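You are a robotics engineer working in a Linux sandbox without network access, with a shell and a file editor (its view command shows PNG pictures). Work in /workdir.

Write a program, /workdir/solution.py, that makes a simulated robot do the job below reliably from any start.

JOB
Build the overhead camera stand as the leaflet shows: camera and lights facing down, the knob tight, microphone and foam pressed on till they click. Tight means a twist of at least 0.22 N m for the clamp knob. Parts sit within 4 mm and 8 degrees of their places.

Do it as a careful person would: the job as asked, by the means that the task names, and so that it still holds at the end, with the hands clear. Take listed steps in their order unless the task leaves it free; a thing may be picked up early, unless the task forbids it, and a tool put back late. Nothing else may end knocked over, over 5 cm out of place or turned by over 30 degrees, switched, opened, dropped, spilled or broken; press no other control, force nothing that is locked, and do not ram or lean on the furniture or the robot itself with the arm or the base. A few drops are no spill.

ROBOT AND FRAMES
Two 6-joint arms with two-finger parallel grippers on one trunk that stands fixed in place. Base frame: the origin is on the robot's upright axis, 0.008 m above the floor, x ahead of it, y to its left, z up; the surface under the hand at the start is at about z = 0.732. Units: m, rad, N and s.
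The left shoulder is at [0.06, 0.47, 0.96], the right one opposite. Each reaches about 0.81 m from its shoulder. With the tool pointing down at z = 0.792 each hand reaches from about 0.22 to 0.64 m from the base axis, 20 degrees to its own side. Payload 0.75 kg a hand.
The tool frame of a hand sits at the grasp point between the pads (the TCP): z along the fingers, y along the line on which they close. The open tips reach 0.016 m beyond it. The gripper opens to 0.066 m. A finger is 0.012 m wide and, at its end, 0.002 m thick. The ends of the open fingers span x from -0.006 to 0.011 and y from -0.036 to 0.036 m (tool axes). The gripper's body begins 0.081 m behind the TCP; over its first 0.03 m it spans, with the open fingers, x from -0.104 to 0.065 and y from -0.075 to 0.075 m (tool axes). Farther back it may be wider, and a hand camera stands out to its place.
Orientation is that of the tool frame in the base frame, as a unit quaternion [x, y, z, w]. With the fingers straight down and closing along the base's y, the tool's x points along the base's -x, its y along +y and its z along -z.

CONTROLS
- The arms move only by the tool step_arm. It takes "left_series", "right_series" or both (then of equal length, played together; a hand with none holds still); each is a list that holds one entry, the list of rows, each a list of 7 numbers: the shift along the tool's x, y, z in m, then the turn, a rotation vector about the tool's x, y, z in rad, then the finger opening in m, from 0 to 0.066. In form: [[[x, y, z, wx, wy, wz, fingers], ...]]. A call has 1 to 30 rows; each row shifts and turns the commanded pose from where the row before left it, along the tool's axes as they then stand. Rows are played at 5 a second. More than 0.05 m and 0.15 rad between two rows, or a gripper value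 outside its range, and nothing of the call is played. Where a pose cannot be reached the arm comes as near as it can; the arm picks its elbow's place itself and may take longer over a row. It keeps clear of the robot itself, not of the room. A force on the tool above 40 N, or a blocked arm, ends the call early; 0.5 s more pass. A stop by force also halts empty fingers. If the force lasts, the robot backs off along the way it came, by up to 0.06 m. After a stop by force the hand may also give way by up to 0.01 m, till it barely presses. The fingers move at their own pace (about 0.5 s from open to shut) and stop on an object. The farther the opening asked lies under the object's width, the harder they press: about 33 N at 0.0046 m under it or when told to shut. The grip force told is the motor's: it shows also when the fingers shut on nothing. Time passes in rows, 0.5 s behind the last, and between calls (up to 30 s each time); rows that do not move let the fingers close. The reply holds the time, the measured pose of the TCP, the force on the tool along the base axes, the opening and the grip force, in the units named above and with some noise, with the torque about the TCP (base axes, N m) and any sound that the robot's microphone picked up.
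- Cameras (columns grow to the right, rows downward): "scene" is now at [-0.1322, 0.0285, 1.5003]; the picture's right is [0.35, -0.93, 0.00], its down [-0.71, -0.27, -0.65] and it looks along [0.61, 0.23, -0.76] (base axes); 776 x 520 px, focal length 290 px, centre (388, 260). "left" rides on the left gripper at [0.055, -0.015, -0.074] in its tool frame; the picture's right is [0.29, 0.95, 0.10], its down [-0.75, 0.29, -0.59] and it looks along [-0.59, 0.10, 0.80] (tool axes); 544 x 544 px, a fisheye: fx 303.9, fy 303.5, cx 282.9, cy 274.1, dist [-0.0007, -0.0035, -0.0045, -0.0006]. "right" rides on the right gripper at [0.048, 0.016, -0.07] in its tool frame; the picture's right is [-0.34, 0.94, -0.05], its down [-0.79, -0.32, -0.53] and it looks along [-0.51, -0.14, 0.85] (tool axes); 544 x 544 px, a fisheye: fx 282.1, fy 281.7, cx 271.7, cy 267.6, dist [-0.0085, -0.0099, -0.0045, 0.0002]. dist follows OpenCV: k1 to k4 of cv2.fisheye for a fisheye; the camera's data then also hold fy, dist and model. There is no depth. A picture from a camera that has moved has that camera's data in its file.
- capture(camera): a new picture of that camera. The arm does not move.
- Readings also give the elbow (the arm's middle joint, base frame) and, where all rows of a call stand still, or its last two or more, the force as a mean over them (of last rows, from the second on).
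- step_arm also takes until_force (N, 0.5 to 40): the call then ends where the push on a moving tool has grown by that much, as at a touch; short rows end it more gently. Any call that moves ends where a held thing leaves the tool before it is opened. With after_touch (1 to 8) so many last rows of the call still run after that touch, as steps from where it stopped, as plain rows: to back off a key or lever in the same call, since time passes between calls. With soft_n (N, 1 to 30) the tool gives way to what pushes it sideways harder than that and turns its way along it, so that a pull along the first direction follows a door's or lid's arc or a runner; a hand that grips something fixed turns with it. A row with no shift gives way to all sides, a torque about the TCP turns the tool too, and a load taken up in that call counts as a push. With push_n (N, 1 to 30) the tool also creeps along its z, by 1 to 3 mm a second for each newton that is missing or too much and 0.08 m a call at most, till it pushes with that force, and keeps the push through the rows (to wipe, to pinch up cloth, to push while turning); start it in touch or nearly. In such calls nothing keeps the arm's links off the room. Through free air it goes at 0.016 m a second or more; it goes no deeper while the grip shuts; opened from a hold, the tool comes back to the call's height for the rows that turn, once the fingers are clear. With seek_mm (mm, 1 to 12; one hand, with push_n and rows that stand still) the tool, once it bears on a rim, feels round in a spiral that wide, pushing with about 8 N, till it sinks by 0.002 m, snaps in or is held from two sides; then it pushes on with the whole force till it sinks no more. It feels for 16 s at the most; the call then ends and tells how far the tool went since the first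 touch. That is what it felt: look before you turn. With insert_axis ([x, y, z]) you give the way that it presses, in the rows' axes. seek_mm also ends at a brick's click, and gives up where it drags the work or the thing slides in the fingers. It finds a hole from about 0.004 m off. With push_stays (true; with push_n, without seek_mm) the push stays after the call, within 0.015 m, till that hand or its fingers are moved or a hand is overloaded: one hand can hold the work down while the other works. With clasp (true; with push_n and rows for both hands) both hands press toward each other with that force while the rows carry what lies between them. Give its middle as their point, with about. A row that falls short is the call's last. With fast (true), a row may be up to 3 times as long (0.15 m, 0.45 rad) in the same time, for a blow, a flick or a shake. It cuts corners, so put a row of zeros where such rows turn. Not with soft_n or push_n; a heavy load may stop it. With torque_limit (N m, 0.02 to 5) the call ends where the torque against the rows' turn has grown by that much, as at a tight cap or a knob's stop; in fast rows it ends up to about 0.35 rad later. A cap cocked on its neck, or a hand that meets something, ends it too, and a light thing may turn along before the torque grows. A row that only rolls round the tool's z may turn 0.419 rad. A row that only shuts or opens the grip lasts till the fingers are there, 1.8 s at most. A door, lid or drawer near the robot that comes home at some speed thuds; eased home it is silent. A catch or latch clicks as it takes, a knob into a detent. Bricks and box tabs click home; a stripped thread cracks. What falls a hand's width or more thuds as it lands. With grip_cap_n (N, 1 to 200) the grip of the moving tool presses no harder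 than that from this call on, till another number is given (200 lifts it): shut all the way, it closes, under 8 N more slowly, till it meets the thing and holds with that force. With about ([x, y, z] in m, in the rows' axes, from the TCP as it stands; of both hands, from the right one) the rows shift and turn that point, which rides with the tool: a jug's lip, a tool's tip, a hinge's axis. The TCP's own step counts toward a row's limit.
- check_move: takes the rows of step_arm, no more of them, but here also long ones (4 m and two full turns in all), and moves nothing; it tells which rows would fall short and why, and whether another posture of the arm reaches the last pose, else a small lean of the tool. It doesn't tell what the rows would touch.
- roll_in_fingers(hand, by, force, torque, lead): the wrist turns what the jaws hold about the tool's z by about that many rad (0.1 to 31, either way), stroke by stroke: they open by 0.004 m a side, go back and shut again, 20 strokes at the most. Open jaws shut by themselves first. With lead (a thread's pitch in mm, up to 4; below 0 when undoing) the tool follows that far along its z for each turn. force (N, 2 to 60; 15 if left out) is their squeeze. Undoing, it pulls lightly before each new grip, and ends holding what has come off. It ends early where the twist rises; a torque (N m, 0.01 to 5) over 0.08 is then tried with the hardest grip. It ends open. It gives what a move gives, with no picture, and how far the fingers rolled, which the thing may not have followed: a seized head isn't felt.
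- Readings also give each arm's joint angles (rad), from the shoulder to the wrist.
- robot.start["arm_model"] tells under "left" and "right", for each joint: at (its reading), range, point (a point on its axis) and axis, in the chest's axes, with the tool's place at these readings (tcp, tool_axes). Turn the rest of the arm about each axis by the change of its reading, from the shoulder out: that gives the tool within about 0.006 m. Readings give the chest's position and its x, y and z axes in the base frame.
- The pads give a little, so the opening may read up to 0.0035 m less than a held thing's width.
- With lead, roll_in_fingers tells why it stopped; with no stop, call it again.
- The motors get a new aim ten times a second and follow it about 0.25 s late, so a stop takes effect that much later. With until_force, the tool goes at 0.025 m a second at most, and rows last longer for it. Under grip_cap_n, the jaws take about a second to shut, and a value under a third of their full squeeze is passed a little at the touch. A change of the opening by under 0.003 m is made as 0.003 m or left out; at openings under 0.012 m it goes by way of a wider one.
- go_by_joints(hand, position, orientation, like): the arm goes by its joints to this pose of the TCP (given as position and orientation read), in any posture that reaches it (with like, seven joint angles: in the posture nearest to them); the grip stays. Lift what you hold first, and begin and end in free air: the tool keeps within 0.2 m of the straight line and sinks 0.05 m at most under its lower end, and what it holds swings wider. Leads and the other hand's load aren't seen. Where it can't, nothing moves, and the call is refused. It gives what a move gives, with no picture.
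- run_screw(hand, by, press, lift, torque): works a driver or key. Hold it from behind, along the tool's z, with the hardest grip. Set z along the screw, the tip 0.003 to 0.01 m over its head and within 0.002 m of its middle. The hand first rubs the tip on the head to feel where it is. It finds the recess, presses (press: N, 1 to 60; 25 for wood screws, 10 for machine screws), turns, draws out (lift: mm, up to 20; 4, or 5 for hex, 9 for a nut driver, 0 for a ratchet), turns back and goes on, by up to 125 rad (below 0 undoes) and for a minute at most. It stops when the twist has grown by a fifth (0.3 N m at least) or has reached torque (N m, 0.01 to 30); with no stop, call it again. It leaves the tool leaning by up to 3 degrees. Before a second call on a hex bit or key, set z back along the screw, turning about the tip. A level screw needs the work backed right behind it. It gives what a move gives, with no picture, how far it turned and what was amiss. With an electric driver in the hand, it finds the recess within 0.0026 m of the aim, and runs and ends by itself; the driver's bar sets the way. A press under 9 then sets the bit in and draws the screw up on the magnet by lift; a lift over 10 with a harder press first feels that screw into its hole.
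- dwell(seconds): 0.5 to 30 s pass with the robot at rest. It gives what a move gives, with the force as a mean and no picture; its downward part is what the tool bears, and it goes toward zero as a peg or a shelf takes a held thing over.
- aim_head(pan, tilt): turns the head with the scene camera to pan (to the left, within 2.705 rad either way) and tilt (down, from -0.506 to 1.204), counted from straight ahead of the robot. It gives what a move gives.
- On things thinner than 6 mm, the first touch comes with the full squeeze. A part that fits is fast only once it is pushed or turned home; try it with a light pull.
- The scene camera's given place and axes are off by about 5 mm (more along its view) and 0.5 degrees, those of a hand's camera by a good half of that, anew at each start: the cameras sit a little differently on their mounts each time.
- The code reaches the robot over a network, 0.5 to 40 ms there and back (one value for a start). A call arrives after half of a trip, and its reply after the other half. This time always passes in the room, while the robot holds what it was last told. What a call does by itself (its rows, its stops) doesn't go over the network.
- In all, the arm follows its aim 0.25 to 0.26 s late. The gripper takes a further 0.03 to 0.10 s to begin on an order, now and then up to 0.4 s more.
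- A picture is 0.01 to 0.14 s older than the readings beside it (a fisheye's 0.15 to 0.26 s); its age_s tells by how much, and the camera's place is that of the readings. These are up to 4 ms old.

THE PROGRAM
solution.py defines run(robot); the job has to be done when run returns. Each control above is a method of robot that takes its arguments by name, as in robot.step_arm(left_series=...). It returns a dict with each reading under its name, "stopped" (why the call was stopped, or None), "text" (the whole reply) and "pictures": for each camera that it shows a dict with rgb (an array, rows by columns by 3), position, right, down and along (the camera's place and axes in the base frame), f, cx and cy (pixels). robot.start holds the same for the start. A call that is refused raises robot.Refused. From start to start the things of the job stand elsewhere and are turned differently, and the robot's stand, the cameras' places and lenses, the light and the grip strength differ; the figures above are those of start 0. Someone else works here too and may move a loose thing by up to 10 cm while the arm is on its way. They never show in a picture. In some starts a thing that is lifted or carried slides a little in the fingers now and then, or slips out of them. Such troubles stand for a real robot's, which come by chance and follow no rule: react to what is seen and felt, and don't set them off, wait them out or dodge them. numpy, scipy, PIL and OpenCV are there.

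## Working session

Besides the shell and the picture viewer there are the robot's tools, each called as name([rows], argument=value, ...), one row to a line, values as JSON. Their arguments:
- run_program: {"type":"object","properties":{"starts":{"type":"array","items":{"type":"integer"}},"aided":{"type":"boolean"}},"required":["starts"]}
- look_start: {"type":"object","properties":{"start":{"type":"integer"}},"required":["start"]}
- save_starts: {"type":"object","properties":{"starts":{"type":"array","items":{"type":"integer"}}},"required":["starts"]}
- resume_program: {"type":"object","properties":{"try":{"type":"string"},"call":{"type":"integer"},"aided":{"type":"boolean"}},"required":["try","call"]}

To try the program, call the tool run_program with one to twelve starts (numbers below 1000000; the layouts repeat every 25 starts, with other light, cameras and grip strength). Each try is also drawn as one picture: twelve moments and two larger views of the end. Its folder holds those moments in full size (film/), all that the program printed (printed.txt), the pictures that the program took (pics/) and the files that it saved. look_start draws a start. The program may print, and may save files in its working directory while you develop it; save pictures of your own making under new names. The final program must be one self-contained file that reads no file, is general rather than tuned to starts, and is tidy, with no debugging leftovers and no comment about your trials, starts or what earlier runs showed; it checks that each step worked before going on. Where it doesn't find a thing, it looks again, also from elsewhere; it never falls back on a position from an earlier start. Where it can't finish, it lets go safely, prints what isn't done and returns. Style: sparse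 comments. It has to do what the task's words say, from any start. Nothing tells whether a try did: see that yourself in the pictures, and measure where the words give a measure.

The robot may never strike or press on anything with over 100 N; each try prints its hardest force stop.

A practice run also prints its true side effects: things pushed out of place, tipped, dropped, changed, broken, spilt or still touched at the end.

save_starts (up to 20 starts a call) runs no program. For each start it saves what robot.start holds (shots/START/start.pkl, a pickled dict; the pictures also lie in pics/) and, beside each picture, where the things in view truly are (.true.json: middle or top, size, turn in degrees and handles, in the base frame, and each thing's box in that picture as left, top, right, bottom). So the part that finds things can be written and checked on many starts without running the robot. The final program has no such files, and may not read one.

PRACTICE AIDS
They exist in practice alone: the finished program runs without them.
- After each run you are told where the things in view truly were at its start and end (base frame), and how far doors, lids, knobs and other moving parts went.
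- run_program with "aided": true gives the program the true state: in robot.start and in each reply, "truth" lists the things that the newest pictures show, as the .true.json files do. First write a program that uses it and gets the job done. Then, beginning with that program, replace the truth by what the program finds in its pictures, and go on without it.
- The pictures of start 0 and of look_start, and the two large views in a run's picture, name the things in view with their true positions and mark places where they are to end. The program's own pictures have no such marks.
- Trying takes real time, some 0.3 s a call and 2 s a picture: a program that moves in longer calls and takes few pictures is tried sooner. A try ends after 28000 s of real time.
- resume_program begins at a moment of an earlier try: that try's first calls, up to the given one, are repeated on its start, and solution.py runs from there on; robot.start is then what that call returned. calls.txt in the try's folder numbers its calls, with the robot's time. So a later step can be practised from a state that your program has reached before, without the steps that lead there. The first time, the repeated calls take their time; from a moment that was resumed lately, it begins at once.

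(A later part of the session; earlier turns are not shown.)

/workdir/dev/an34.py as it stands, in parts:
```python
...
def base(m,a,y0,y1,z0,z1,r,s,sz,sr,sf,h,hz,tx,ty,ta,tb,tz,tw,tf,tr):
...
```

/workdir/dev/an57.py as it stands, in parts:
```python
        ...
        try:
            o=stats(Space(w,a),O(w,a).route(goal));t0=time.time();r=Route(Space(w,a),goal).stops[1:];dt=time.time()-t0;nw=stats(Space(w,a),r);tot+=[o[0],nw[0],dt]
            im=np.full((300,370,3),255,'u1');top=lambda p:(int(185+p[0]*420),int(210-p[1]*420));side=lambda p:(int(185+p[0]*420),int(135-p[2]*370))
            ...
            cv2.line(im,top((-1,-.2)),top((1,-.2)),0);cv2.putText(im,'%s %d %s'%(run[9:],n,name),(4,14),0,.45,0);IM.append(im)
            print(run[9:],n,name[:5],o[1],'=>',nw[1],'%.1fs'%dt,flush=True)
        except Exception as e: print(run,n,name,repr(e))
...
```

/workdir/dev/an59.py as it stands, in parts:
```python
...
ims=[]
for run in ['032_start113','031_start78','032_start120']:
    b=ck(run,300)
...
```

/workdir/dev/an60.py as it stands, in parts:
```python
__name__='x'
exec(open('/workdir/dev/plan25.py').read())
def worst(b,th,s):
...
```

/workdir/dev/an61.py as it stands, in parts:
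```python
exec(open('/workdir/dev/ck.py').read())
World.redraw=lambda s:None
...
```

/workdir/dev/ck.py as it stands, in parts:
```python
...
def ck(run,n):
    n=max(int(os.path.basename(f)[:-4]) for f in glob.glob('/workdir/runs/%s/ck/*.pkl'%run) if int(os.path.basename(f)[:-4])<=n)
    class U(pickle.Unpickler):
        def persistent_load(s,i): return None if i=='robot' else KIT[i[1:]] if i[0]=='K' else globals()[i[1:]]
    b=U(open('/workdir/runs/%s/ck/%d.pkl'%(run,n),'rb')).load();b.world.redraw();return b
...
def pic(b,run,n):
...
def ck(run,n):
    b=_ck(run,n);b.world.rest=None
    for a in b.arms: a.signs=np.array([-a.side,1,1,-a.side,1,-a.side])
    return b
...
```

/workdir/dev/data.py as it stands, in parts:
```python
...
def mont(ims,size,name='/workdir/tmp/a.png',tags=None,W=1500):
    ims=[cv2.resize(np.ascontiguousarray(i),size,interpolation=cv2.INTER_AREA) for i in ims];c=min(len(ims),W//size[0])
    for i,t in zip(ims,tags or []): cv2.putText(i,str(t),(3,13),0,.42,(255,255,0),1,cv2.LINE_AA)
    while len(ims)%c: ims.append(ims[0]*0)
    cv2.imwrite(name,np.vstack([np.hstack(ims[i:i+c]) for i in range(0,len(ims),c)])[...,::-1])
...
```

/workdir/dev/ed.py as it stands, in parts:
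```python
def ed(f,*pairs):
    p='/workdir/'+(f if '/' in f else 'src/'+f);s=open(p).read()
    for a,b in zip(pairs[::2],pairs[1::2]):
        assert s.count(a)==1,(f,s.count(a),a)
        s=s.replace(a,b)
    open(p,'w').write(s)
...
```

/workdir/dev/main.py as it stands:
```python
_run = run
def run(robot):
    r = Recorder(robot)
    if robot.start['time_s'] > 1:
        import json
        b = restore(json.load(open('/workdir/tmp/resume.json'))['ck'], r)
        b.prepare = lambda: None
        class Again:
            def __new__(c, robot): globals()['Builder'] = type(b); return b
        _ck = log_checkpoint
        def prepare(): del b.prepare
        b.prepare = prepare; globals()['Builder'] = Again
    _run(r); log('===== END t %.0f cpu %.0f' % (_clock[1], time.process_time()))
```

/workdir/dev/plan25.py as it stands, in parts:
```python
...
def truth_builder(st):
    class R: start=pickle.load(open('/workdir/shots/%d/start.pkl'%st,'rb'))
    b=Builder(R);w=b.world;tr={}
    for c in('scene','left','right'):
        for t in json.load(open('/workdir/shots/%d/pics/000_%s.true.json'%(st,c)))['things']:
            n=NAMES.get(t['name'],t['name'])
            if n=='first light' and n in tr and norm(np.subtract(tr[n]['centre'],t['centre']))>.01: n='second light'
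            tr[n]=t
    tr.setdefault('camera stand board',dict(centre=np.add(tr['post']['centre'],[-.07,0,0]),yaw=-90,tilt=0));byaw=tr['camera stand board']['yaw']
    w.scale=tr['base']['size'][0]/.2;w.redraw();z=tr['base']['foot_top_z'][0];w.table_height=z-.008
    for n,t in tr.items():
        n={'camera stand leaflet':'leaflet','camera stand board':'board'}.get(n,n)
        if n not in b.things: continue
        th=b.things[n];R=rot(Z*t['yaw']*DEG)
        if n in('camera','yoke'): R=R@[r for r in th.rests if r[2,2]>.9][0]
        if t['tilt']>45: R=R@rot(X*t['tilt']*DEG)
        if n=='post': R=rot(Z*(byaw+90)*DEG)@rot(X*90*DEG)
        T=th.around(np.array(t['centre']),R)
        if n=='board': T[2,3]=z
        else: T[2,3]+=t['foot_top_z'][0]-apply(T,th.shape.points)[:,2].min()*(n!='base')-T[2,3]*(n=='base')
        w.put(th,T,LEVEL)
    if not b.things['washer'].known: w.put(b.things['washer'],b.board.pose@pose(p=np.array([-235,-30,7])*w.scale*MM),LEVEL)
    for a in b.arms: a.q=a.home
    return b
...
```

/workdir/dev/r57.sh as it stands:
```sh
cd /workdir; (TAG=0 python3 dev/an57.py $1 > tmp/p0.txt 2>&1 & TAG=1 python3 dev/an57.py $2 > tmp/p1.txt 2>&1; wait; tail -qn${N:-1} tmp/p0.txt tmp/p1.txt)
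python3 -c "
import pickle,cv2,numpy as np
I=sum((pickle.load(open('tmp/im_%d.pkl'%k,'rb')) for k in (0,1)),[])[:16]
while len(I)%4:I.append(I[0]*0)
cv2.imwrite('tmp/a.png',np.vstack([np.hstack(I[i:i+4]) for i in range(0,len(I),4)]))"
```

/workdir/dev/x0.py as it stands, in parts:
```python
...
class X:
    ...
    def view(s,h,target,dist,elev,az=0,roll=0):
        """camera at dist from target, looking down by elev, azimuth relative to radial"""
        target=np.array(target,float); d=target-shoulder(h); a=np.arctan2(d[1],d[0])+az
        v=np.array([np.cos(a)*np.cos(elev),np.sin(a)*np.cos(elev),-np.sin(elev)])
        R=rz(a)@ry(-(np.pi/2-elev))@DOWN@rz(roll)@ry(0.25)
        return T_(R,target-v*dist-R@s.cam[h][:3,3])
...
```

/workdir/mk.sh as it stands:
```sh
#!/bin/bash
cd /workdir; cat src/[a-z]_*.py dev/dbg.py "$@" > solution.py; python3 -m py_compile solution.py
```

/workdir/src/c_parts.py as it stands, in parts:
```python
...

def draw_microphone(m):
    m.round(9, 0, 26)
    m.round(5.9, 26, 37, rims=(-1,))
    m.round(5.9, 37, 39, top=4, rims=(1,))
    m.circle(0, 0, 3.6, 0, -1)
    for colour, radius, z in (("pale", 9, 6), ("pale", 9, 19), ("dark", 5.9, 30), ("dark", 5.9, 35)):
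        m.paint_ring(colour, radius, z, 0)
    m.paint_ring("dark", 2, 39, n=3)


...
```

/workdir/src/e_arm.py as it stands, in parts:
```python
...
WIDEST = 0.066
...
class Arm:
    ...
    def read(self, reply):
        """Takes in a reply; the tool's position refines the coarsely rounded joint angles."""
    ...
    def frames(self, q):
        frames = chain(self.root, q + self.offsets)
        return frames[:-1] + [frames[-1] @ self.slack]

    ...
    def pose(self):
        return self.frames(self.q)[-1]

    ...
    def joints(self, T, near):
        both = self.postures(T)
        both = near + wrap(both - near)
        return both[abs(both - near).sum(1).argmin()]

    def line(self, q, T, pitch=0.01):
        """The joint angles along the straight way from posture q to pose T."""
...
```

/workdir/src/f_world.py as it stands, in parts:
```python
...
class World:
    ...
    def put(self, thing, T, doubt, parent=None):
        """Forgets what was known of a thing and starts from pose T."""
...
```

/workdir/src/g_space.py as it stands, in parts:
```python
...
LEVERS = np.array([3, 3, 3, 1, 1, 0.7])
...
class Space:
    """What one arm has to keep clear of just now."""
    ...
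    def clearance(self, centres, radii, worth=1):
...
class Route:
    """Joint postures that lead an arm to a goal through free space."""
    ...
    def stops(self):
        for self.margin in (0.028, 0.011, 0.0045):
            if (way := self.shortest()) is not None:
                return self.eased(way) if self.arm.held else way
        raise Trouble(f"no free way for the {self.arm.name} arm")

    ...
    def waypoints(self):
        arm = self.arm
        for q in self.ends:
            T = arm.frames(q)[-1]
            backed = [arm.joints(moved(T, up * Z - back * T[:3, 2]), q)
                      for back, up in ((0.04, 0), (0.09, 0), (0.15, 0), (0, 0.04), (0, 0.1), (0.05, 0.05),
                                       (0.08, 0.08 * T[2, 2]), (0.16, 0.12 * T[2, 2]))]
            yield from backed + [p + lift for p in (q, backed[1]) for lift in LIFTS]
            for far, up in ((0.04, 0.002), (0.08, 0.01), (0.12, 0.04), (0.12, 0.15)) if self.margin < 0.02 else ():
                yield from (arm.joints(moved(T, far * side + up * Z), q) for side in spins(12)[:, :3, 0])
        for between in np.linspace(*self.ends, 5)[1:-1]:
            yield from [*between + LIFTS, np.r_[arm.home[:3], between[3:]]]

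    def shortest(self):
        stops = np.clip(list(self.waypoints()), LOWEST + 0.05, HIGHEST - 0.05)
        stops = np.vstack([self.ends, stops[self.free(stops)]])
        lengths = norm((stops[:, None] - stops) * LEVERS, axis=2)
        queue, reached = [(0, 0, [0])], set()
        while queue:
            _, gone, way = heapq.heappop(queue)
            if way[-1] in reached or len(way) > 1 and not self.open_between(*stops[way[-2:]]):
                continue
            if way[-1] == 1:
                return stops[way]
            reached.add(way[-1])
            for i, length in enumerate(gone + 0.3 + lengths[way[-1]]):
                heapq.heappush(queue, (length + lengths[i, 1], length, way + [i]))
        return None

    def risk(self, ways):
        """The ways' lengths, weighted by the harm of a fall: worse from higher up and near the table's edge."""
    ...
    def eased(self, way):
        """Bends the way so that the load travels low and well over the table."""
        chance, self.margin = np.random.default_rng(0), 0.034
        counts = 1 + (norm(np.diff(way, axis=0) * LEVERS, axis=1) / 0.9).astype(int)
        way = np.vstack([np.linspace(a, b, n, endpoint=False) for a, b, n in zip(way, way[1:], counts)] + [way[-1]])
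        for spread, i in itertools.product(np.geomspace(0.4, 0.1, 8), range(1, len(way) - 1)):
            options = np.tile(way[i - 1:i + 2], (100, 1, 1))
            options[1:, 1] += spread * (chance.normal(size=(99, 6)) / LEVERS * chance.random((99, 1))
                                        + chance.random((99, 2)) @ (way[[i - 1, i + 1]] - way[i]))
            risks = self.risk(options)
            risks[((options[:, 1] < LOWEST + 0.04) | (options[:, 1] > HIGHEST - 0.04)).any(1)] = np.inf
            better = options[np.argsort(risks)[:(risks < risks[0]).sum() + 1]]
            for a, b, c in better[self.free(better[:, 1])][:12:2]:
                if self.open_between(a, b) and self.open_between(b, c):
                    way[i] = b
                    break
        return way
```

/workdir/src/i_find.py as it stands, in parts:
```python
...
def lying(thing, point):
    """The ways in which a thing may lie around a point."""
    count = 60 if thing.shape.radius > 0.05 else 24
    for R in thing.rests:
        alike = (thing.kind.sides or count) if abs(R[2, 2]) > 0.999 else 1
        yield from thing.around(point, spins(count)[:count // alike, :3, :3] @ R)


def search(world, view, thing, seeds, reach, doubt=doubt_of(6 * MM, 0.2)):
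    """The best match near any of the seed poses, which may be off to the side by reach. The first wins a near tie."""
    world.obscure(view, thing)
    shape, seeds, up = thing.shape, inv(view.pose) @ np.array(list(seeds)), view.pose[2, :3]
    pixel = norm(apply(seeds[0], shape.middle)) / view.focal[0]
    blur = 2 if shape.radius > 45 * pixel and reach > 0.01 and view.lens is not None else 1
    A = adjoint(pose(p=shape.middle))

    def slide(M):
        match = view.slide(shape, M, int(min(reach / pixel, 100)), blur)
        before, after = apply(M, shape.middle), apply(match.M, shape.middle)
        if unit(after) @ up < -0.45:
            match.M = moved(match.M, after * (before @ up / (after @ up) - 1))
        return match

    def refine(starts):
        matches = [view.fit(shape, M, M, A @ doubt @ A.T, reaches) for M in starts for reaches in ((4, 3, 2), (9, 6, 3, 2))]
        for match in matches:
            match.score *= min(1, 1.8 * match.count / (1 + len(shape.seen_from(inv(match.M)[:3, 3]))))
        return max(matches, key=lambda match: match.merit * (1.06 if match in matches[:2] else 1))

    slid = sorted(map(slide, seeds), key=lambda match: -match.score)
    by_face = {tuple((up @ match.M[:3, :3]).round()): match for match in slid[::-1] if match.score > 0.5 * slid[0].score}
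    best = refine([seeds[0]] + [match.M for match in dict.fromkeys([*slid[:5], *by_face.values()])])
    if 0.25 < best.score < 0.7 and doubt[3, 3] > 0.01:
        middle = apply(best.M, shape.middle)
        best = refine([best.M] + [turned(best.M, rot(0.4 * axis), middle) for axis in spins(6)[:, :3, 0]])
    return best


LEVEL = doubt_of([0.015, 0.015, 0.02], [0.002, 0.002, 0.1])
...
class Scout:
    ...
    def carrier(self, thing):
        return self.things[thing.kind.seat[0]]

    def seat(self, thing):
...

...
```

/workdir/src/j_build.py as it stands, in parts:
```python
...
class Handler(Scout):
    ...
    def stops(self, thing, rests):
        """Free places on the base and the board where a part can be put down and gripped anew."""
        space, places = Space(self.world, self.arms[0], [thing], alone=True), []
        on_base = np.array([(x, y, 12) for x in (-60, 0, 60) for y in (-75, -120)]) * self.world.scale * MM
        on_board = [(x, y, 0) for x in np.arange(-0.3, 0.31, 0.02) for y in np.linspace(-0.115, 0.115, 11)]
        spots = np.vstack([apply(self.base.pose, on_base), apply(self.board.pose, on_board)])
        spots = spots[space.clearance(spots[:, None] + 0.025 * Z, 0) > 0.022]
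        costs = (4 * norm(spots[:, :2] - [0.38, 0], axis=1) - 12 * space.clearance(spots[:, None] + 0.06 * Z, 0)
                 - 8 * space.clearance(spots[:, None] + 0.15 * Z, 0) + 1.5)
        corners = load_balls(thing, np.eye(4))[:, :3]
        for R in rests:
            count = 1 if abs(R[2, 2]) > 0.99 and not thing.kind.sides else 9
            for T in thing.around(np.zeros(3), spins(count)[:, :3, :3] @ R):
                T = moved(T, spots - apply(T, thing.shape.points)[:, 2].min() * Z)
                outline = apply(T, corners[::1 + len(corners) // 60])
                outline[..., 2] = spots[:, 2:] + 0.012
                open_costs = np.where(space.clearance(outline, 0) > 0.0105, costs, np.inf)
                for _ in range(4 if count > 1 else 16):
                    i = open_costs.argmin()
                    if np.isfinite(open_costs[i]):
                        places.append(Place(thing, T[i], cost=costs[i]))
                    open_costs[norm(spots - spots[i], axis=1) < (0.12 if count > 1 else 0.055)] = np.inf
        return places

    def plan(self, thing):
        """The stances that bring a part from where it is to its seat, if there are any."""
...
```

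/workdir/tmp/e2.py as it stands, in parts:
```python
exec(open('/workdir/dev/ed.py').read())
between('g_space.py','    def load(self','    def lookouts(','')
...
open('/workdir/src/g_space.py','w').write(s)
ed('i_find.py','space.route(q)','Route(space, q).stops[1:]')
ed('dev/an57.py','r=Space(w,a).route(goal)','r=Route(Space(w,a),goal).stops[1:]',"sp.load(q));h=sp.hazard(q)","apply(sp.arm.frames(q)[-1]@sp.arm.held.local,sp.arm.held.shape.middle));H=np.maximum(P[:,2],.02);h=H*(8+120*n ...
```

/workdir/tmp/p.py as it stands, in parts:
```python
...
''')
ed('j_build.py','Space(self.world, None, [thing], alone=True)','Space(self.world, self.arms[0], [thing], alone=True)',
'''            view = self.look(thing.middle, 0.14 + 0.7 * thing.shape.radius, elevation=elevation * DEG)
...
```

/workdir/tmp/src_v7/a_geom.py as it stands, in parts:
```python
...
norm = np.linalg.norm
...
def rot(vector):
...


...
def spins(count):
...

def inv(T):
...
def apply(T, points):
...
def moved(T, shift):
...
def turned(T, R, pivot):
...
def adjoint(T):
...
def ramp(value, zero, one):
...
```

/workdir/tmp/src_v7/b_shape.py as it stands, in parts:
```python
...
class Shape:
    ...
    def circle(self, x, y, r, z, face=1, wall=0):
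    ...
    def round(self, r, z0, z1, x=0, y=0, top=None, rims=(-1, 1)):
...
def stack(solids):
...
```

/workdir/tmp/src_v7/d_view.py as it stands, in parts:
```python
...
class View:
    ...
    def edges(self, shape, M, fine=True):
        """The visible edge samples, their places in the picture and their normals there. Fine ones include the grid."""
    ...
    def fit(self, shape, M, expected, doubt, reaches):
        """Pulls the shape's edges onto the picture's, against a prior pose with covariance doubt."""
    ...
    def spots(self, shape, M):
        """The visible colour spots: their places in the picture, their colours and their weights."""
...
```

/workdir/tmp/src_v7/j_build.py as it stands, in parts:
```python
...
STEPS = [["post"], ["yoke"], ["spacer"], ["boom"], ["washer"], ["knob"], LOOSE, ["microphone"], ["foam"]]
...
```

View /workdir/tmp/a.png

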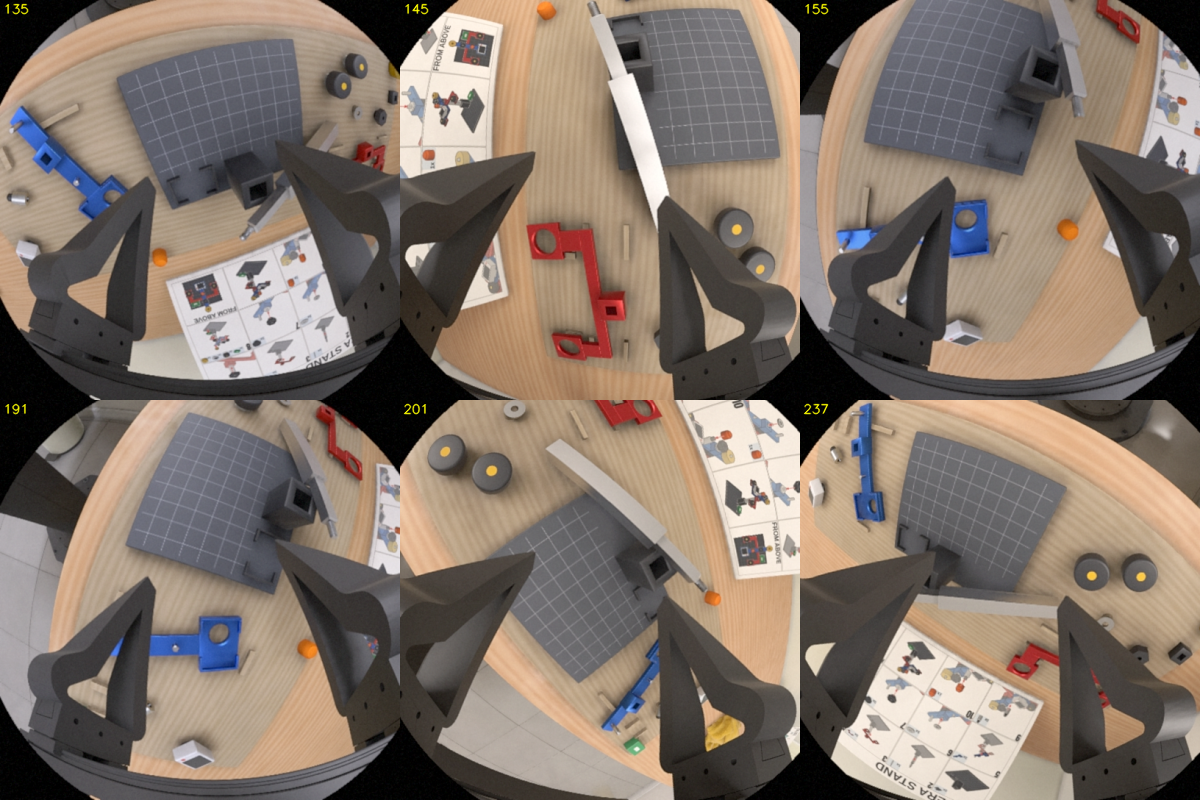

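```bash
cd /workdir && grep -n "post.* ok\|=====\|plan" runs/032_start120/log.txt | sed -n 12,32p | cut -c1-200; cat > dev/an62.py <<'EOF'
exec(open('/workdir/dev/ck.py').read())
run='032_start120';b=ck(run,126);ims=[];N=[(145,(.605,.036,.755)),(155,(.549,-.042,.755)),(161,(.585,.226,.755)),(201,(.512,.023,.765)),(201,(.569,.069,.755)),(205,(.569,.069,.755)),(231,(.605,-.006,.755)),(237,(.58,.04,.755))];tags=[]
t=b.things['post']
for n,p in N:
    v=pic(b,run,n);t0=time.time();m=search(b.world,v,t,list(lying(t,np.array(p))),.06);T=v.pose@m.M
    print(n,'%.2f'%m.score,m.count,apply(inv(b.base.pose)@T,t.shape.middle)*1000,(inv(b.base.pose)@T)[:3,2],'%.1fs'%(time.time()-t0))
    im=(255*(v.rgb/255.)**.75).astype('u1')
    for u in v.edges(t.shape,m.M)[1]: cv2.circle(im,(int(u[0]),int(u[1])),1,(0,255,0),-1)
    ims.append(im);tags.append('%d %.2f'%(n,m.score))
mont(ims,(370,370),tags=tags)
EOF
python3 dev/an62.py; python3 - <<'EOF'
exec(open('/workdir/dev/ed.py').read())
ed('i_find.py','''        matches = [view.fit(shape, M, M, A @ doubt @ A.T, reaches) for M in starts for reaches in ((4, 3, 2), (9, 6, 3, 2))]
''','''        matches = [view.fit(shape, M, M, A @ doubt @ A.T, reaches) for M in starts for reaches in schedules]
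''','''    A = adjoint(pose(p=shape.middle))
''','''    A = adjoint(pose(p=shape.middle))
    schedules = ((4, 3, 2), (9, 6, 3, 2), (25, 15, 15, 9, 6, 3, 2))[:3 if blur > 1 and thing.kind.seat else 2]
''')
EOF
python3 dev/an62.py
```

```text
92:103     see 71 r post track ok 0.60 n254 s2 [0.4 0.4 -0.4 1.5 -2.3 -0.5]
93:103     see 72 r post dispute 0.00 ok 0.62 n254 s0 [-0.3 -0.1 -0.2 1.4 -3.1 -0.7]
94:103 plan post ((left [0.623 0.066 0.753] lean 37 w 27 7.4) (left [0.373 0.288 0.754] lean 37 w 27 1.5) (left [0.373 0.288 0.754] lean 27 w 20 2) (left [0.548 -0.030 0.757] lean 62 w 20 4.3))
95:110     see 73 l post track ok 0.59 n225 s2 [1.2 1.3 -1.2 4.0 -6.0 -4.6]
96:113     see 74 l post track ok 0.58 n218 s0 [0.3 0.0 -0.1 -2.6 3.4 -1.8]
101:121    in hand vs plan [-5.5 1.5 -1.8 1.2 -6.4 -8.8]
102:121 plan post ((left [0.514 0.049 0.767] lean 37 w 27 1.5) (right [0.514 0.049 0.767] lean 30 w 20 2.5) (right [0.548 -0.030 0.757] lean 60 w 20 3.6))
105:126 ===== post t 197 cpu 30
300:241     see 223 l post recognise foot 6 ok 0.60 n120 s0 
308:245     see 230 l post recognise foot -6 ok 0.50 n220 s0 [12.0 0.1 -6.6 -22.4 240.0 -116.9]
323:249     see 243 l post recognise foot -7 ok 0.52 n82 s0 
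410:305     see 310 r post recognise foot 12 ok 0.66 n98 s0 
626:431     see 472 l post recognise foot 9 ok 0.66 n86 s0 
632:435     see 477 l post recognise foot -9 ok 0.49 n161 s0 [21.6 -3.3 -11.3 11.9 388.0 30.5]
659:461 ===== post t 846 cpu 192
678:475     see 516 l post recognise foot 6 ok 0.76 n107 s0 
686:479     see 523 l post recognise foot 5 ok 0.75 n180 s0 [4.1 1.3 -0.7 -9.5 50.7 -81.2]
693:483     see 529 l post track ok 0.75 n229 s1 [-0.5 -0.2 -0.2 1.9 -8.1 -19.8]
694:483     see 530 l post dispute 0.00 ok 0.75 n228 s0 [-0.3 -0.3 -0.2 1.2 -1.6 -2.0]
695:483 plan post ((left [0.542 0.130 0.752] lean 32 w 20 1.3) (left [0.375 0.073 0.767] lean 8 w 20 1.2) (right [0.375 0.073 0.767] lean 37 w 20 2.8) (right [0.547 -0.030 0.757] lean 52 w 20 2.7))
696:488     see 531 l post track ok 0.80 n129 s2 [1.1 0.2 -1.3 1.5 -14.9 -1.1]
145 0.57 171 [-29.19   9.18  21.94] [0.91 0.18 0.37] 0.8s
155 0.54 108 [-12.18 -58.8   12.98] [-1.    0.02  0.06] 0.8s
161 0.20 220 [-258.68   32.09   18.07] [ 0.99 -0.13 -0.04] 0.6s
201 0.57 137 [-53.74  19.15  30.5 ] [0.92 0.25 0.29] 0.8s
201 0.55 137 [-52.79  21.19  28.22] [0.92 0.24 0.3 ] 0.8s
205 0.34 168 [-74.89   6.07  25.57] [-0.92 -0.33  0.22] 0.8s
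231 0.32 135 [-31.73   7.08  11.45] [0.97 0.21 0.13] 0.8s
237 0.47 160 [-46.38  43.29  17.42] [0.91 0.27 0.31] 0.7s
145 0.55 111 [-110.2    -6.47    7.77] [-0.9  -0.18 -0.39] 1.0s
155 0.52 174 [-12.45 -57.47  13.06] [-1.    0.    0.03] 1.1s
161 0.20 176 [-195.45   -5.04    7.63] [ 0.97  0.19 -0.14] 0.8s
201 0.57 137 [-53.74  19.15  30.5 ] [0.92 0.25 0.29] 1.3s
201 0.55 137 [-52.79  21.19  28.22] [0.92 0.24 0.3 ] 1.2s
205 0.76 108 [-60.33   3.03  52.61] [0.91 0.18 0.38] 1.2s
231 0.31 121 [-34.44   8.69  10.  ] [ 0.95  0.19 -0.24] 1.2s
237 0.47 160 [-46.38  43.29  17.42] [0.91 0.27 0.31] 1.2s
```

```bash
cd /workdir && python3 - <<'EOF'
exec(open('/workdir/dev/ed.py').read())
ed('i_find.py','''    schedules = ((4, 3, 2), (9, 6, 3, 2), (25, 15, 15, 9, 6, 3, 2))[:3 if blur > 1 and thing.kind.seat else 2]
''','''    large = shape.radius > 0.05 and thing.kind.seat and reach > 0.015
    schedules = ((4, 3, 2), (9, 6, 3, 2), (25, 15, 15, 9, 6, 3, 2))[:3 if large else 2]
''',
'''        best = refine([best.M] + [turned(best.M, rot(0.4 * axis), middle) for axis in spins(6)[:, :3, 0]])
''','''        nearer = [moved(best.M, -share * middle) for share in (0.05, 0.1, 0.15, 0.2) if large]
        best = refine([best.M] + [turned(best.M, rot(0.4 * axis), middle) for axis in spins(6)[:, :3, 0]] + nearer)
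''')
EOF
python3 dev/an62.py
```

```text
145 0.73 75 [-112.13   -6.7    35.19] [-0.89 -0.18 -0.42] 1.4s
155 0.61 105 [ -9.68 -59.77  19.71] [-0.98 -0.    0.22] 1.4s
161 0.20 176 [-195.45   -5.04    7.63] [ 0.97  0.19 -0.14] 0.9s
201 0.77 228 [-62.16   1.44  53.2 ] [0.89 0.17 0.42] 1.5s
201 0.77 228 [-62.18   1.4   53.28] [0.89 0.17 0.43] 1.5s
205 0.92 109 [-62.49   2.07  53.97] [0.89 0.17 0.43] 1.5s
231 0.31 121 [-34.44   8.69  10.  ] [ 0.95  0.19 -0.24] 1.4s
237 0.79 146 [-62.93   0.48  54.85] [0.89 0.18 0.41] 1.5s
```

```bash
cd /workdir && sed -i 's/Route(Space(w,a),goal).stops\[1:\]/Route(Space(w,a),goal).stops()[1:]/' dev/an57.py && ONLY="light|weight" N=6 bash dev/r57.sh "032_start119 031_start78" "032_start121 032_start120" && ./mk.sh dev/main.py && cp -r src tmp/src_v8 && python3 -c "import solution"
```

```text
119 1384 first n3 L5.6 haz118 max39 (h35 e3) hmax35 c39 => n8 L4.8 haz69 max26 (h27 e4) hmax29 c36 8.1s
78 1020 weigh n4 L6.0 haz79 max22 (h26 e7) hmax33 c45 => n9 L6.3 haz56 max22 (h26 e7) hmax28 c37 10.6s
78 1141 first n2 L2.4 haz2 max2 (h5 e4) hmax5 c18 => n3 L2.4 haz2 max2 (h5 e4) hmax5 c18 1.4s
78 1181 first n4 L4.8 haz67 max25 (h25 e4) hmax25 c19 => n8 L4.8 haz68 max25 (h25 e4) hmax25 c19 7.8s
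78 1245 secon n2 L3.4 haz17 max10 (h22 e15) hmax22 c51 => n5 L3.6 haz7 max9 (h20 e14) hmax20 c36 0.9s
[348.92 247.13  32.9 ]
120 1520 weigh n3 L4.4 haz7 max4 (h10 e9) hmax10 c24 => n6 L4.5 haz7 max4 (h10 e9) hmax10 c24 3.9s
120 1559 weigh n4 L5.8 haz88 max32 (h30 e3) hmax34 c22 => n9 L5.8 haz89 max32 (h30 e3) hmax34 c22 9.2s
120 1693 first n4 L6.2 haz59 max25 (h26 e5) hmax26 c20 => n9 L6.2 haz59 max25 (h26 e5) hmax26 c20 8.9s
120 1730 first n4 L5.3 haz77 max22 (h25 e6) hmax28 c24 => n8 L5.6 haz70 max22 (h25 e6) hmax28 c24 8.8s
120 1794 secon n3 L5.1 haz59 max20 (h29 e12) hmax29 c49 => n7 L5.3 haz8 max9 (h20 e14) hmax20 c38 1.7s
[422.93 319.47  50.8 ]
```

```bash
cd /workdir && sed -i 's/chance, self.margin = np.random.default_rng(0), 0.034/chance, self.margin = np.random.default_rng(0), max(self.margin, 0.02)/' src/g_space.py && python3 - <<'EOF'
exec(open('/workdir/dev/ed.py').read())
ed('dev/an57.py',"r=Route(Space(w,a),goal).stops()[1:]","RR=Route(Space(w,a),goal);r=RR.stops()[1:]","'%.1fs'%dt,flush","'%.1fs'%dt,RR.margin,(RR.room_at_ends*1000).round(),flush")
EOF
ONLY="light|weight" N=9 bash dev/r57.sh "032_start119 031_start78" "032_start121 032_start120"
```

```text
119 1135 weigh n4 L4.7 haz61 max23 (h26 e6) hmax33 c51 => n7 L4.8 haz47 max23 (h26 e6) hmax29 c32 2.5s 0.028 [15. 16.]
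119 1265 first n3 L2.9 haz4 max4 (h10 e9) hmax11 c33 => n4 L2.1 haz1 max0 (h6 e20) hmax6 c27 1.1s 0.028 [17. 20.]
119 1384 first n3 L5.6 haz118 max39 (h35 e3) hmax35 c39 => n8 L4.5 haz58 max23 (h24 e4) hmax26 c22 8.0s 0.02 [16. 20.]
78 1020 weigh n4 L6.0 haz79 max22 (h26 e7) hmax33 c45 => n9 L6.4 haz53 max22 (h26 e7) hmax28 c25 10.2s 0.02 [19. 18.]
78 1141 first n2 L2.4 haz2 max2 (h5 e4) hmax5 c18 => n3 L2.4 haz2 max2 (h5 e4) hmax5 c18 1.6s 0.02 [20. 13.]
78 1181 first n4 L4.8 haz67 max25 (h25 e4) hmax25 c19 => n8 L5.5 haz60 max25 (h25 e4) hmax25 c23 8.2s 0.02 [12. 20.]
78 1245 secon n2 L3.4 haz17 max10 (h22 e15) hmax22 c51 => n5 L3.6 haz6 max9 (h20 e14) hmax20 c32 0.7s 0.028 [19. 20.]
[348.92 227.13  32.39]
121 833 weigh n3 L6.5 haz39 max9 (h16 e10) hmax25 c12 => n8 L6.5 haz35 max9 (h16 e10) hmax25 c15 12.3s 0.02 [ 2. 15.]
121 988 first n3 L7.0 haz72 max20 (h31 e14) hmax31 c57 => n9 L7.4 haz32 max14 (h28 e18) hmax28 c35 3.1s 0.028 [14. 20.]
121 1051 secon n3 L2.6 haz22 max14 (h21 e9) hmax21 c25 => n5 L2.9 haz14 max10 (h20 e13) hmax20 c22 3.6s 0.02 [19. 20.]
120 1520 weigh n3 L4.4 haz7 max4 (h10 e9) hmax10 c24 => n6 L4.5 haz7 max4 (h10 e9) hmax10 c24 4.4s 0.02 [20. 20.]
120 1559 weigh n4 L5.8 haz88 max32 (h30 e3) hmax34 c22 => n9 L4.9 haz62 max22 (h23 e5) hmax28 c22 9.8s 0.02 [20. 17.]
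120 1693 first n4 L6.2 haz59 max25 (h26 e5) hmax26 c20 => n9 L5.9 haz50 max25 (h26 e5) hmax26 c24 9.8s 0.02 [12. 13.]
120 1730 first n4 L5.3 haz77 max22 (h25 e6) hmax28 c24 => n8 L5.3 haz35 max14 (h18 e5) hmax22 c25 8.4s 0.02 [12. 20.]
120 1794 secon n3 L5.1 haz59 max20 (h29 e12) hmax29 c49 => n7 L5.4 haz8 max9 (h20 e14) hmax20 c38 1.7s 0.028 [20. 20.]
[422.93 243.64  53.09]
```

View /workdir/tmp/a.png

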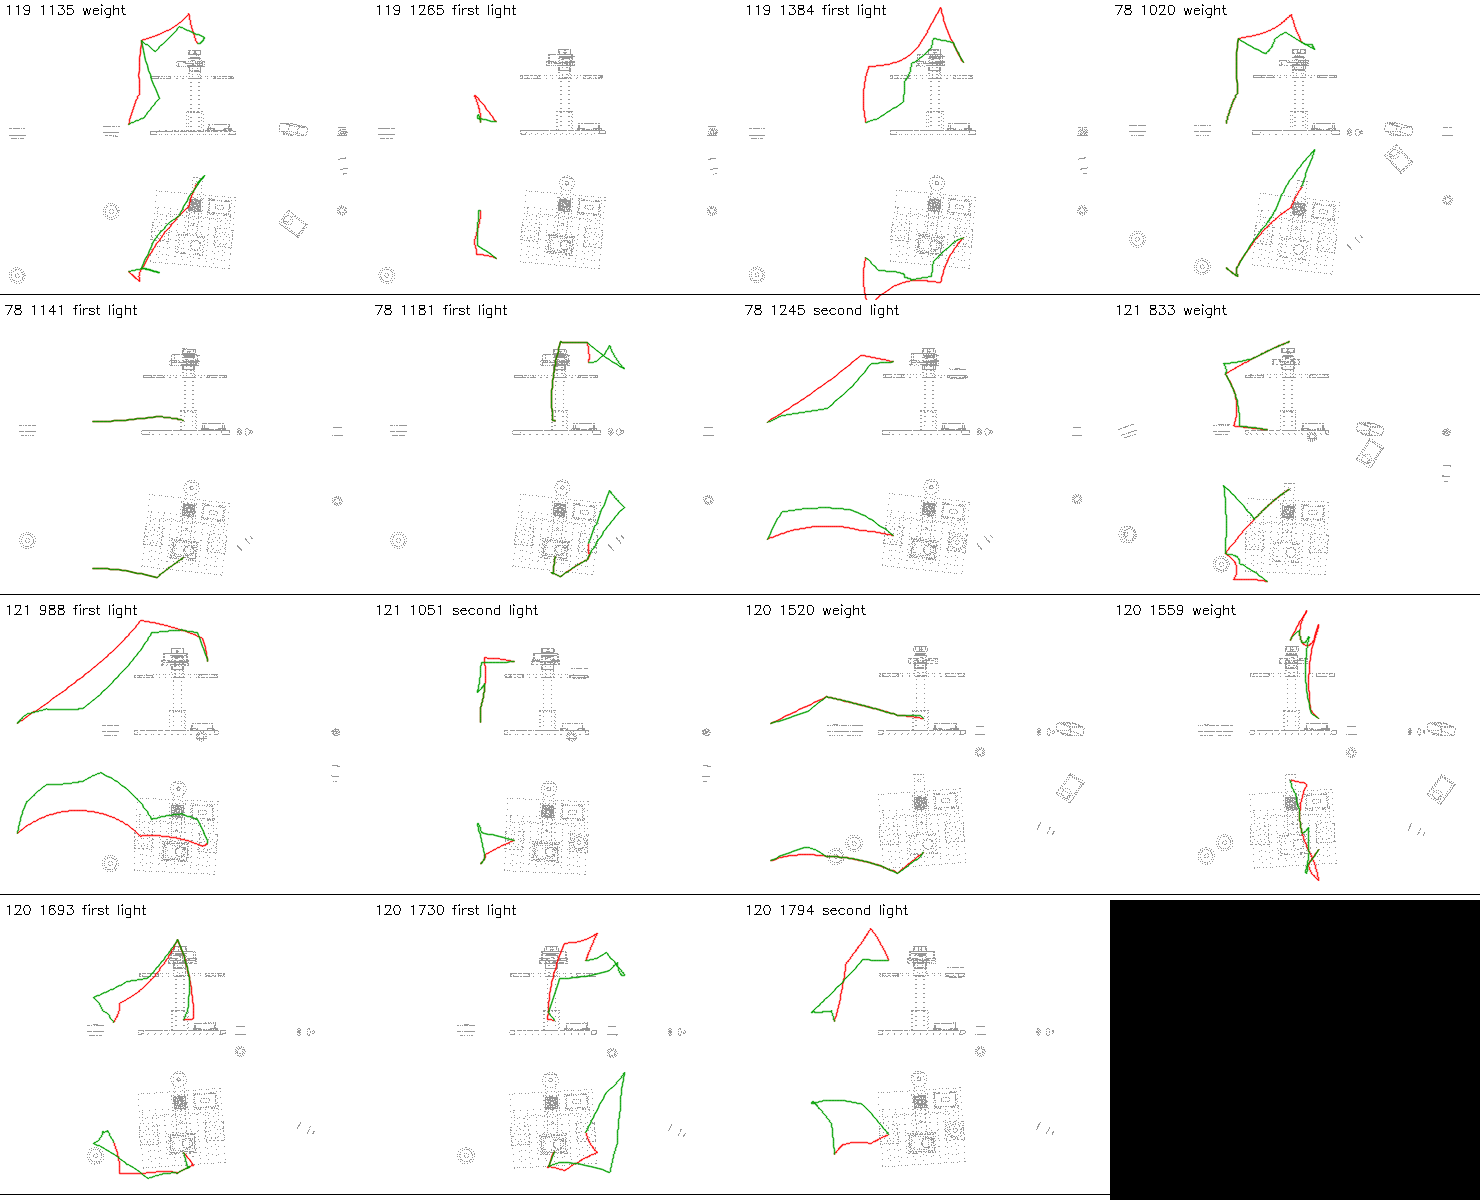

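```bash
cd /workdir && python3 - <<'EOF'
exec(open('/workdir/dev/ed.py').read())
ed('j_build.py','''        costs = (4 * norm(spots[:, :2] - [0.38, 0], axis=1) - 12 * space.clearance(spots[:, None] + 0.06 * Z, 0)
                 - 8 * space.clearance(spots[:, None] + 0.15 * Z, 0) + 1.5)
''','''        costs = 3.3 - 12 * sum(space.clearance(spots[:, None] + height * Z, 0) for height in (0.06, 0.15, 0.22))
        costs += 3 * norm(spots[:, :2] - [0.4, 0], axis=1) + ramp(apply(inv(self.board.pose), spots)[:, 1], -0.03, -0.13)
''')
ed('g_space.py','''        lengths = norm((stops[:, None] - stops) * LEVERS, axis=2)
''','''        lengths = costs = norm((stops[:, None] - stops) * LEVERS, axis=2)
        if self.arm.held:
            costs = np.array([self.risk(np.stack(np.broadcast_arrays(start, stops), 1)) for start in stops])
''','''            for i, length in enumerate(gone + 0.3 + lengths[way[-1]]):
                heapq.heappush(queue, (length + lengths[i, 1], length, way + [i]))
''','''            for i, cost in enumerate(gone + 0.3 + costs[way[-1]]):
                heapq.heappush(queue, (cost + costs[i, 1], cost, way + [i]))
''','if self.margin < 0.02 else ()','if self.margin < 0.02 or arm.held else ()','lengths = costs =','costs =')
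EOF
ONLY="light|weight" N=9 bash dev/r57.sh "032_start119 031_start78" "032_start121 032_start120"
```

```text
119 1135 weigh n4 L4.7 haz61 max23 (h26 e6) hmax33 c51 => n8 L4.3 haz36 max17 (h21 e6) hmax27 c30 6.9s 0.028 [15. 16.]
119 1265 first n3 L2.9 haz4 max4 (h10 e9) hmax11 c33 => n5 L2.1 haz1 max0 (h5 e19) hmax5 c27 0.8s 0.028 [17. 20.]
119 1384 first n3 L5.6 haz118 max39 (h35 e3) hmax35 c39 => n12 L7.9 haz68 max31 (h30 e4) hmax30 c30 11.6s 0.028 [16. 20.]
78 1020 weigh n4 L6.0 haz79 max22 (h26 e7) hmax33 c45 => n12 L5.9 haz54 max18 (h21 e5) hmax30 c29 8.9s 0.028 [19. 18.]
78 1141 first n1 L0.8 haz0 max1 (h4 e6) hmax4 c20 => n1 L0.8 haz0 max1 (h4 e6) hmax4 c20 0.1s 0.028 [20. 20.]
78 1181 first n4 L4.8 haz67 max25 (h25 e4) hmax25 c19 => n10 L6.9 haz63 max17 (h19 e4) hmax21 c15 16.5s 0.02 [12. 20.]
78 1245 secon n2 L3.4 haz17 max10 (h22 e15) hmax22 c51 => n5 L3.8 haz7 max9 (h20 e14) hmax20 c32 1.0s 0.028 [19. 20.]
[346.84 229.88  45.75]
032_start121 819 weight Trouble('no free way for the left arm')
121 833 weigh n3 L6.5 haz39 max9 (h16 e10) hmax25 c12 => n11 L9.0 haz17 max8 (h25 e25) hmax25 c17 9.2s 0.02 [ 2. 15.]
121 988 first n3 L7.0 haz72 max20 (h31 e14) hmax31 c57 => n11 L7.3 haz21 max15 (h28 e16) hmax28 c34 12.4s 0.028 [14. 20.]
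121 1051 secon n3 L2.6 haz22 max14 (h21 e9) hmax21 c25 => n6 L2.8 haz7 max10 (h20 e13) hmax20 c29 1.3s 0.028 [19. 20.]
120 1559 weigh n4 L5.8 haz88 max32 (h30 e3) hmax34 c22 => n10 L6.9 haz44 max17 (h24 e9) hmax26 c26 17.9s 0.02 [20. 17.]
120 1730 first n4 L5.3 haz77 max22 (h25 e6) hmax28 c24 => n11 L8.0 haz26 max16 (h19 e5) hmax21 c23 11.8s 0.02 [12. 20.]
120 1794 secon n3 L5.1 haz59 max20 (h29 e12) hmax29 c49 => n8 L5.5 haz8 max9 (h20 e14) hmax20 c36 1.5s 0.028 [20. 20.]
[356.7  122.47  54.1 ]
```

```bash
cd /workdir && cat > dev/haz25.py <<'EOF'
__name__='x'
exec(open('/workdir/dev/plan25.py').read())
def stats(sp,S):
    L=norm(np.diff(S,axis=0)*LEVERS,axis=1);q=np.vstack([np.linspace(a,b,2+int(l/.05)) for a,b,l in zip(S,S[1:],L)])
    P=apply(inv(sp.board.pose),apply(sp.arm.frames(q)[-1]@sp.arm.held.local,sp.arm.held.shape.middle));H=np.maximum(P[:,2],.02);h=H*(8+120*np.exp(-np.maximum(P[:,1]+.2,0)/(.6*H)))
    return h.mean()*L.sum(),P
IM=[]
for st in eval(sys.argv[1]):
    b=truth_builder(st);w=b.world;o=[];t0=time.time();tot=0
    im=np.full((240,300,3),255,'u1');top=lambda p:(int(150+p[0]*340),int(168-p[1]*340));side=lambda p:(int(150+p[0]*340),int(108-p[2]*300))
    for n in sum(STEPS,[]):
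        t=b.things[n]
        if t.known and n in ('weight','first light','second light','microphone','foam'):
            P=b.plan(t);r=[];col={'w':(0,170,220),'f':(0,0,0),'s':(200,0,0),'m':(0,160,0)}[n[0]] if n!='foam' else (0,0,255)
            for A,B in zip(P[::2],P[1::2]):
                a=A.arm;a.q=a.joints(moved(A.T,A.hover*Z)@A.grasp.T,A.q);a.width=A.grasp.width
                w.put(t,a.pose@inv(A.grasp.T),LEVEL,a);goal=a.joints(moved(B.T,(B.place.rise+B.hover)*Z)@A.grasp.T,B.q)
                try:
                    h,path=stats(Space(w,a),Route(Space(w,a),goal).stops());tot+=h;r.append('%s%.0f'%(a.name[0],h))
                    for f_ in (top,side): cv2.polylines(im,[np.array([f_(p) for p in path])],False,col,1,cv2.LINE_AA)
                except Trouble: r.append('NOWAY')
                a.q=a.home;a.width=WIDEST;w.put(t,B.T,LEVEL)
            o.append(n[:3]+' '+','.join(r))
        w.put(t,b.seat(t),LEVEL,b.carrier(t))
    for x in w.things[2:]:
        for p in apply(inv(b.board.pose)@x.pose,x.shape.edges[::3,:3]): cv2.circle(im,top(p),0,(150,150,150));cv2.circle(im,side(p),0,(150,150,150))
    cv2.line(im,top((-1,-.2)),top((1,-.2)),0);cv2.putText(im,'%d: %.0f'%(st,tot),(4,14),0,.45,0);cv2.imwrite('/workdir/tmp/hz%02d.png'%st,im)
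    print(st,'%.0f'%tot,' | '.join(o),'%.0fs'%(time.time()-t0),flush=True)
EOF
cat > dev/h25.sh <<'EOF'
cd /workdir;(python3 dev/haz25.py "range(0,25,2)" > tmp/p0.txt 2>&1 &  python3 dev/haz25.py "range(1,25,2)" > tmp/p1.txt 2>&1; wait); sort -n tmp/p0.txt tmp/p1.txt | awk '{s+=$2; print} END {print s}'
python3 -c "
import cv2,numpy as np
I=[cv2.imread('tmp/hz%02d.png'%k) for k in range(25)]
cv2.imwrite('tmp/a.png',np.vstack([np.hstack(I[i:i+5]) for i in range(0,25,5)]))"
EOF
bash dev/h25.sh
```

```text
0 76 wei l9 | fir l30 | sec l11 | mic r13 | foa r14 16s
1 106 wei l31 | fir l23 | sec l6 | mic r1,r35 | foa r10 27s
2 91 wei l6 | fir l25 | sec l35 | mic r12 | foa r14 30s
3 72 wei r46 | fir  | sec l6 | mic r8 | foa r12 15s
4 54 wei l6 | fir l22 | sec l7 | mic r8 | foa r11 14s
5 73 wei l0,l5 | fir r44 | sec l7 | mic r8 | foa r8 16s
6 56 wei l6 | fir l23 | sec l8 | mic r12 | foa r8 16s
7 105 wei l6 | fir l26 | sec l4 | mic l24 | foa l45 29s
8 152 wei l8 | fir l30 | sec l41,r1,l46 | mic r16 | foa r11 70s
9 56 wei l6 | fir l24 | sec l8 | mic r8 | foa r11 20s
10 102 wei l10 | fir l30 | sec l5 | mic r47 | foa r10 26s
11 57 wei NOWAY | fir l18 | sec l9 | mic r12 | foa r1,r16 28s
12 66 wei l8 | fir l24 | sec l11 | mic r9 | foa r13 16s
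13 87 wei l9 | fir l2,l28 | sec l11 | mic r23 | foa r16 30s
14 60 wei l11 | fir l18 | sec l11 | mic r10 | foa r11 25s
15 71 wei l8 | fir l28 | sec l9 | mic r16 | foa r10 19s
16 64 wei l7 | fir l18 | sec l6 | mic r8 | foa l25 18s
17 67 wei l7 | fir r5 | sec l38 | mic r8 | foa r9 30s
18 66 wei l7 | fir l18 | sec l7 | mic r8 | foa l26 21s
19 126 wei r30 | fir l1,r72 | sec l6 | mic r9 | foa r8 24s
20 25 wei  | fir  | sec l7 | mic r8 | foa r11 14s
21 60 wei NOWAY,l6 | fir l26 | sec l7 | mic r8 | foa l12 41s
22 93 wei l9 | fir l4 | sec l57 | mic r1,r10 | foa r12 29s
23 66 wei l8 | fir l22 | sec l8 | mic r10 | foa r1,r17 26s
24 131 wei l25 | fir l6 | sec l1,r73 | mic r13 | foa r13 42s
1982
```

```bash
cd /workdir && python3 - <<'EOF'
exec(open('/workdir/dev/ed.py').read())
ed('j_build.py','costs += 3 * norm(','costs += 4 * norm(','range(4 if count > 1 else 16)','range(5 if count > 1 else 32)','costs = 3.3 - 12','costs = 3.1 - 12')
ed('dev/haz25.py',"except Trouble: r.append('NOWAY')","except Trouble: r.append('NOWAY %s %s %s %s'%(a.q,goal,Route(Space(w,a),goal).room_at_ends*1000,apply(inv(b.base.pose),t.middle)))")
EOF
grep -c "no free way" runs/03[12]*/log.txt | grep -v ":0"; bash dev/h25.sh
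```

```text
runs/031_start89/log.txt:2
runs/032_start121/log.txt:1
0 76 wei l9 | fir l30 | sec l11 | mic r13 | foa r14 18s
1 97 wei l31 | fir l23 | sec l6 | mic r1,r26 | foa r10 27s
2 91 wei l6 | fir l25 | sec l35 | mic r12 | foa r14 31s
3 149 wei r46 | fir l1,r76 | sec l6 | mic r8 | foa r12 45s
4 54 wei l6 | fir l22 | sec l7 | mic r8 | foa r11 14s
5 81 wei l9,r5 | fir r44 | sec l7 | mic r8 | foa r8 41s
6 56 wei l6 | fir l23 | sec l8 | mic r12 | foa r8 15s
7 105 wei l6 | fir l26 | sec l4 | mic l24 | foa l45 25s
8 78 wei l8 | fir l30 | sec l3,l10 | mic r16 | foa r11 25s
9 56 wei l6 | fir l24 | sec l8 | mic r8 | foa r11 22s
10 102 wei l10 | fir l30 | sec l5 | mic r47 | foa r10 30s
11 53 wei NOWAY [ 1.18  1.06  0.9  -0.49  0.47  0.66] [ 0.6   0.67  0.86  0.63  1.12 -0.99] [13.74 19.4 ] [-0.17 -0.11  0.03] | fir l18 | sec l9 | mic r12 | foa r1,r12 30s
12 66 wei l8 | fir l24 | sec l11 | mic r9 | foa r13 15s
13 87 wei l9 | fir l2,l28 | sec l11 | mic r23 | foa r16 26s
14 60 wei l11 | fir l18 | sec l11 | mic r10 | foa r11 22s
15 71 wei l8 | fir l28 | sec l9 | mic r16 | foa r10 15s
16 64 wei l7 | fir l18 | sec l6 | mic r8 | foa l25 16s
17 67 wei l7 | fir r5 | sec l38 | mic r8 | foa r9 24s
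18 66 wei l7 | fir l18 | sec l7 | mic r8 | foa l26 18s
19 124 wei r30 | fir l4,r66 | sec l6 | mic r9 | foa r8 46s
20 180 wei l12,r75 | fir l5,r63 | sec l7 | mic r8 | foa r11 63s
21 60 wei NOWAY [-1.01  0.53  1.86  0.    0.75 -0.59] [-0.53  1.01  0.83  0.    1.3  -2.62] [-1.92 20.  ] [-0.04 -0.17  0.01],l6 | fir l26 | sec l7 | mic r8 | foa l12 32s
22 93 wei l9 | fir l4 | sec l57 | mic r1,r10 | foa r12 22s
23 59 wei l8 | fir l22 | sec l8 | mic r10 | foa r1,r10 56s
24 94 wei l25 | fir l6 | sec l2,r36 | mic r13 | foa r13 23s
2089
```

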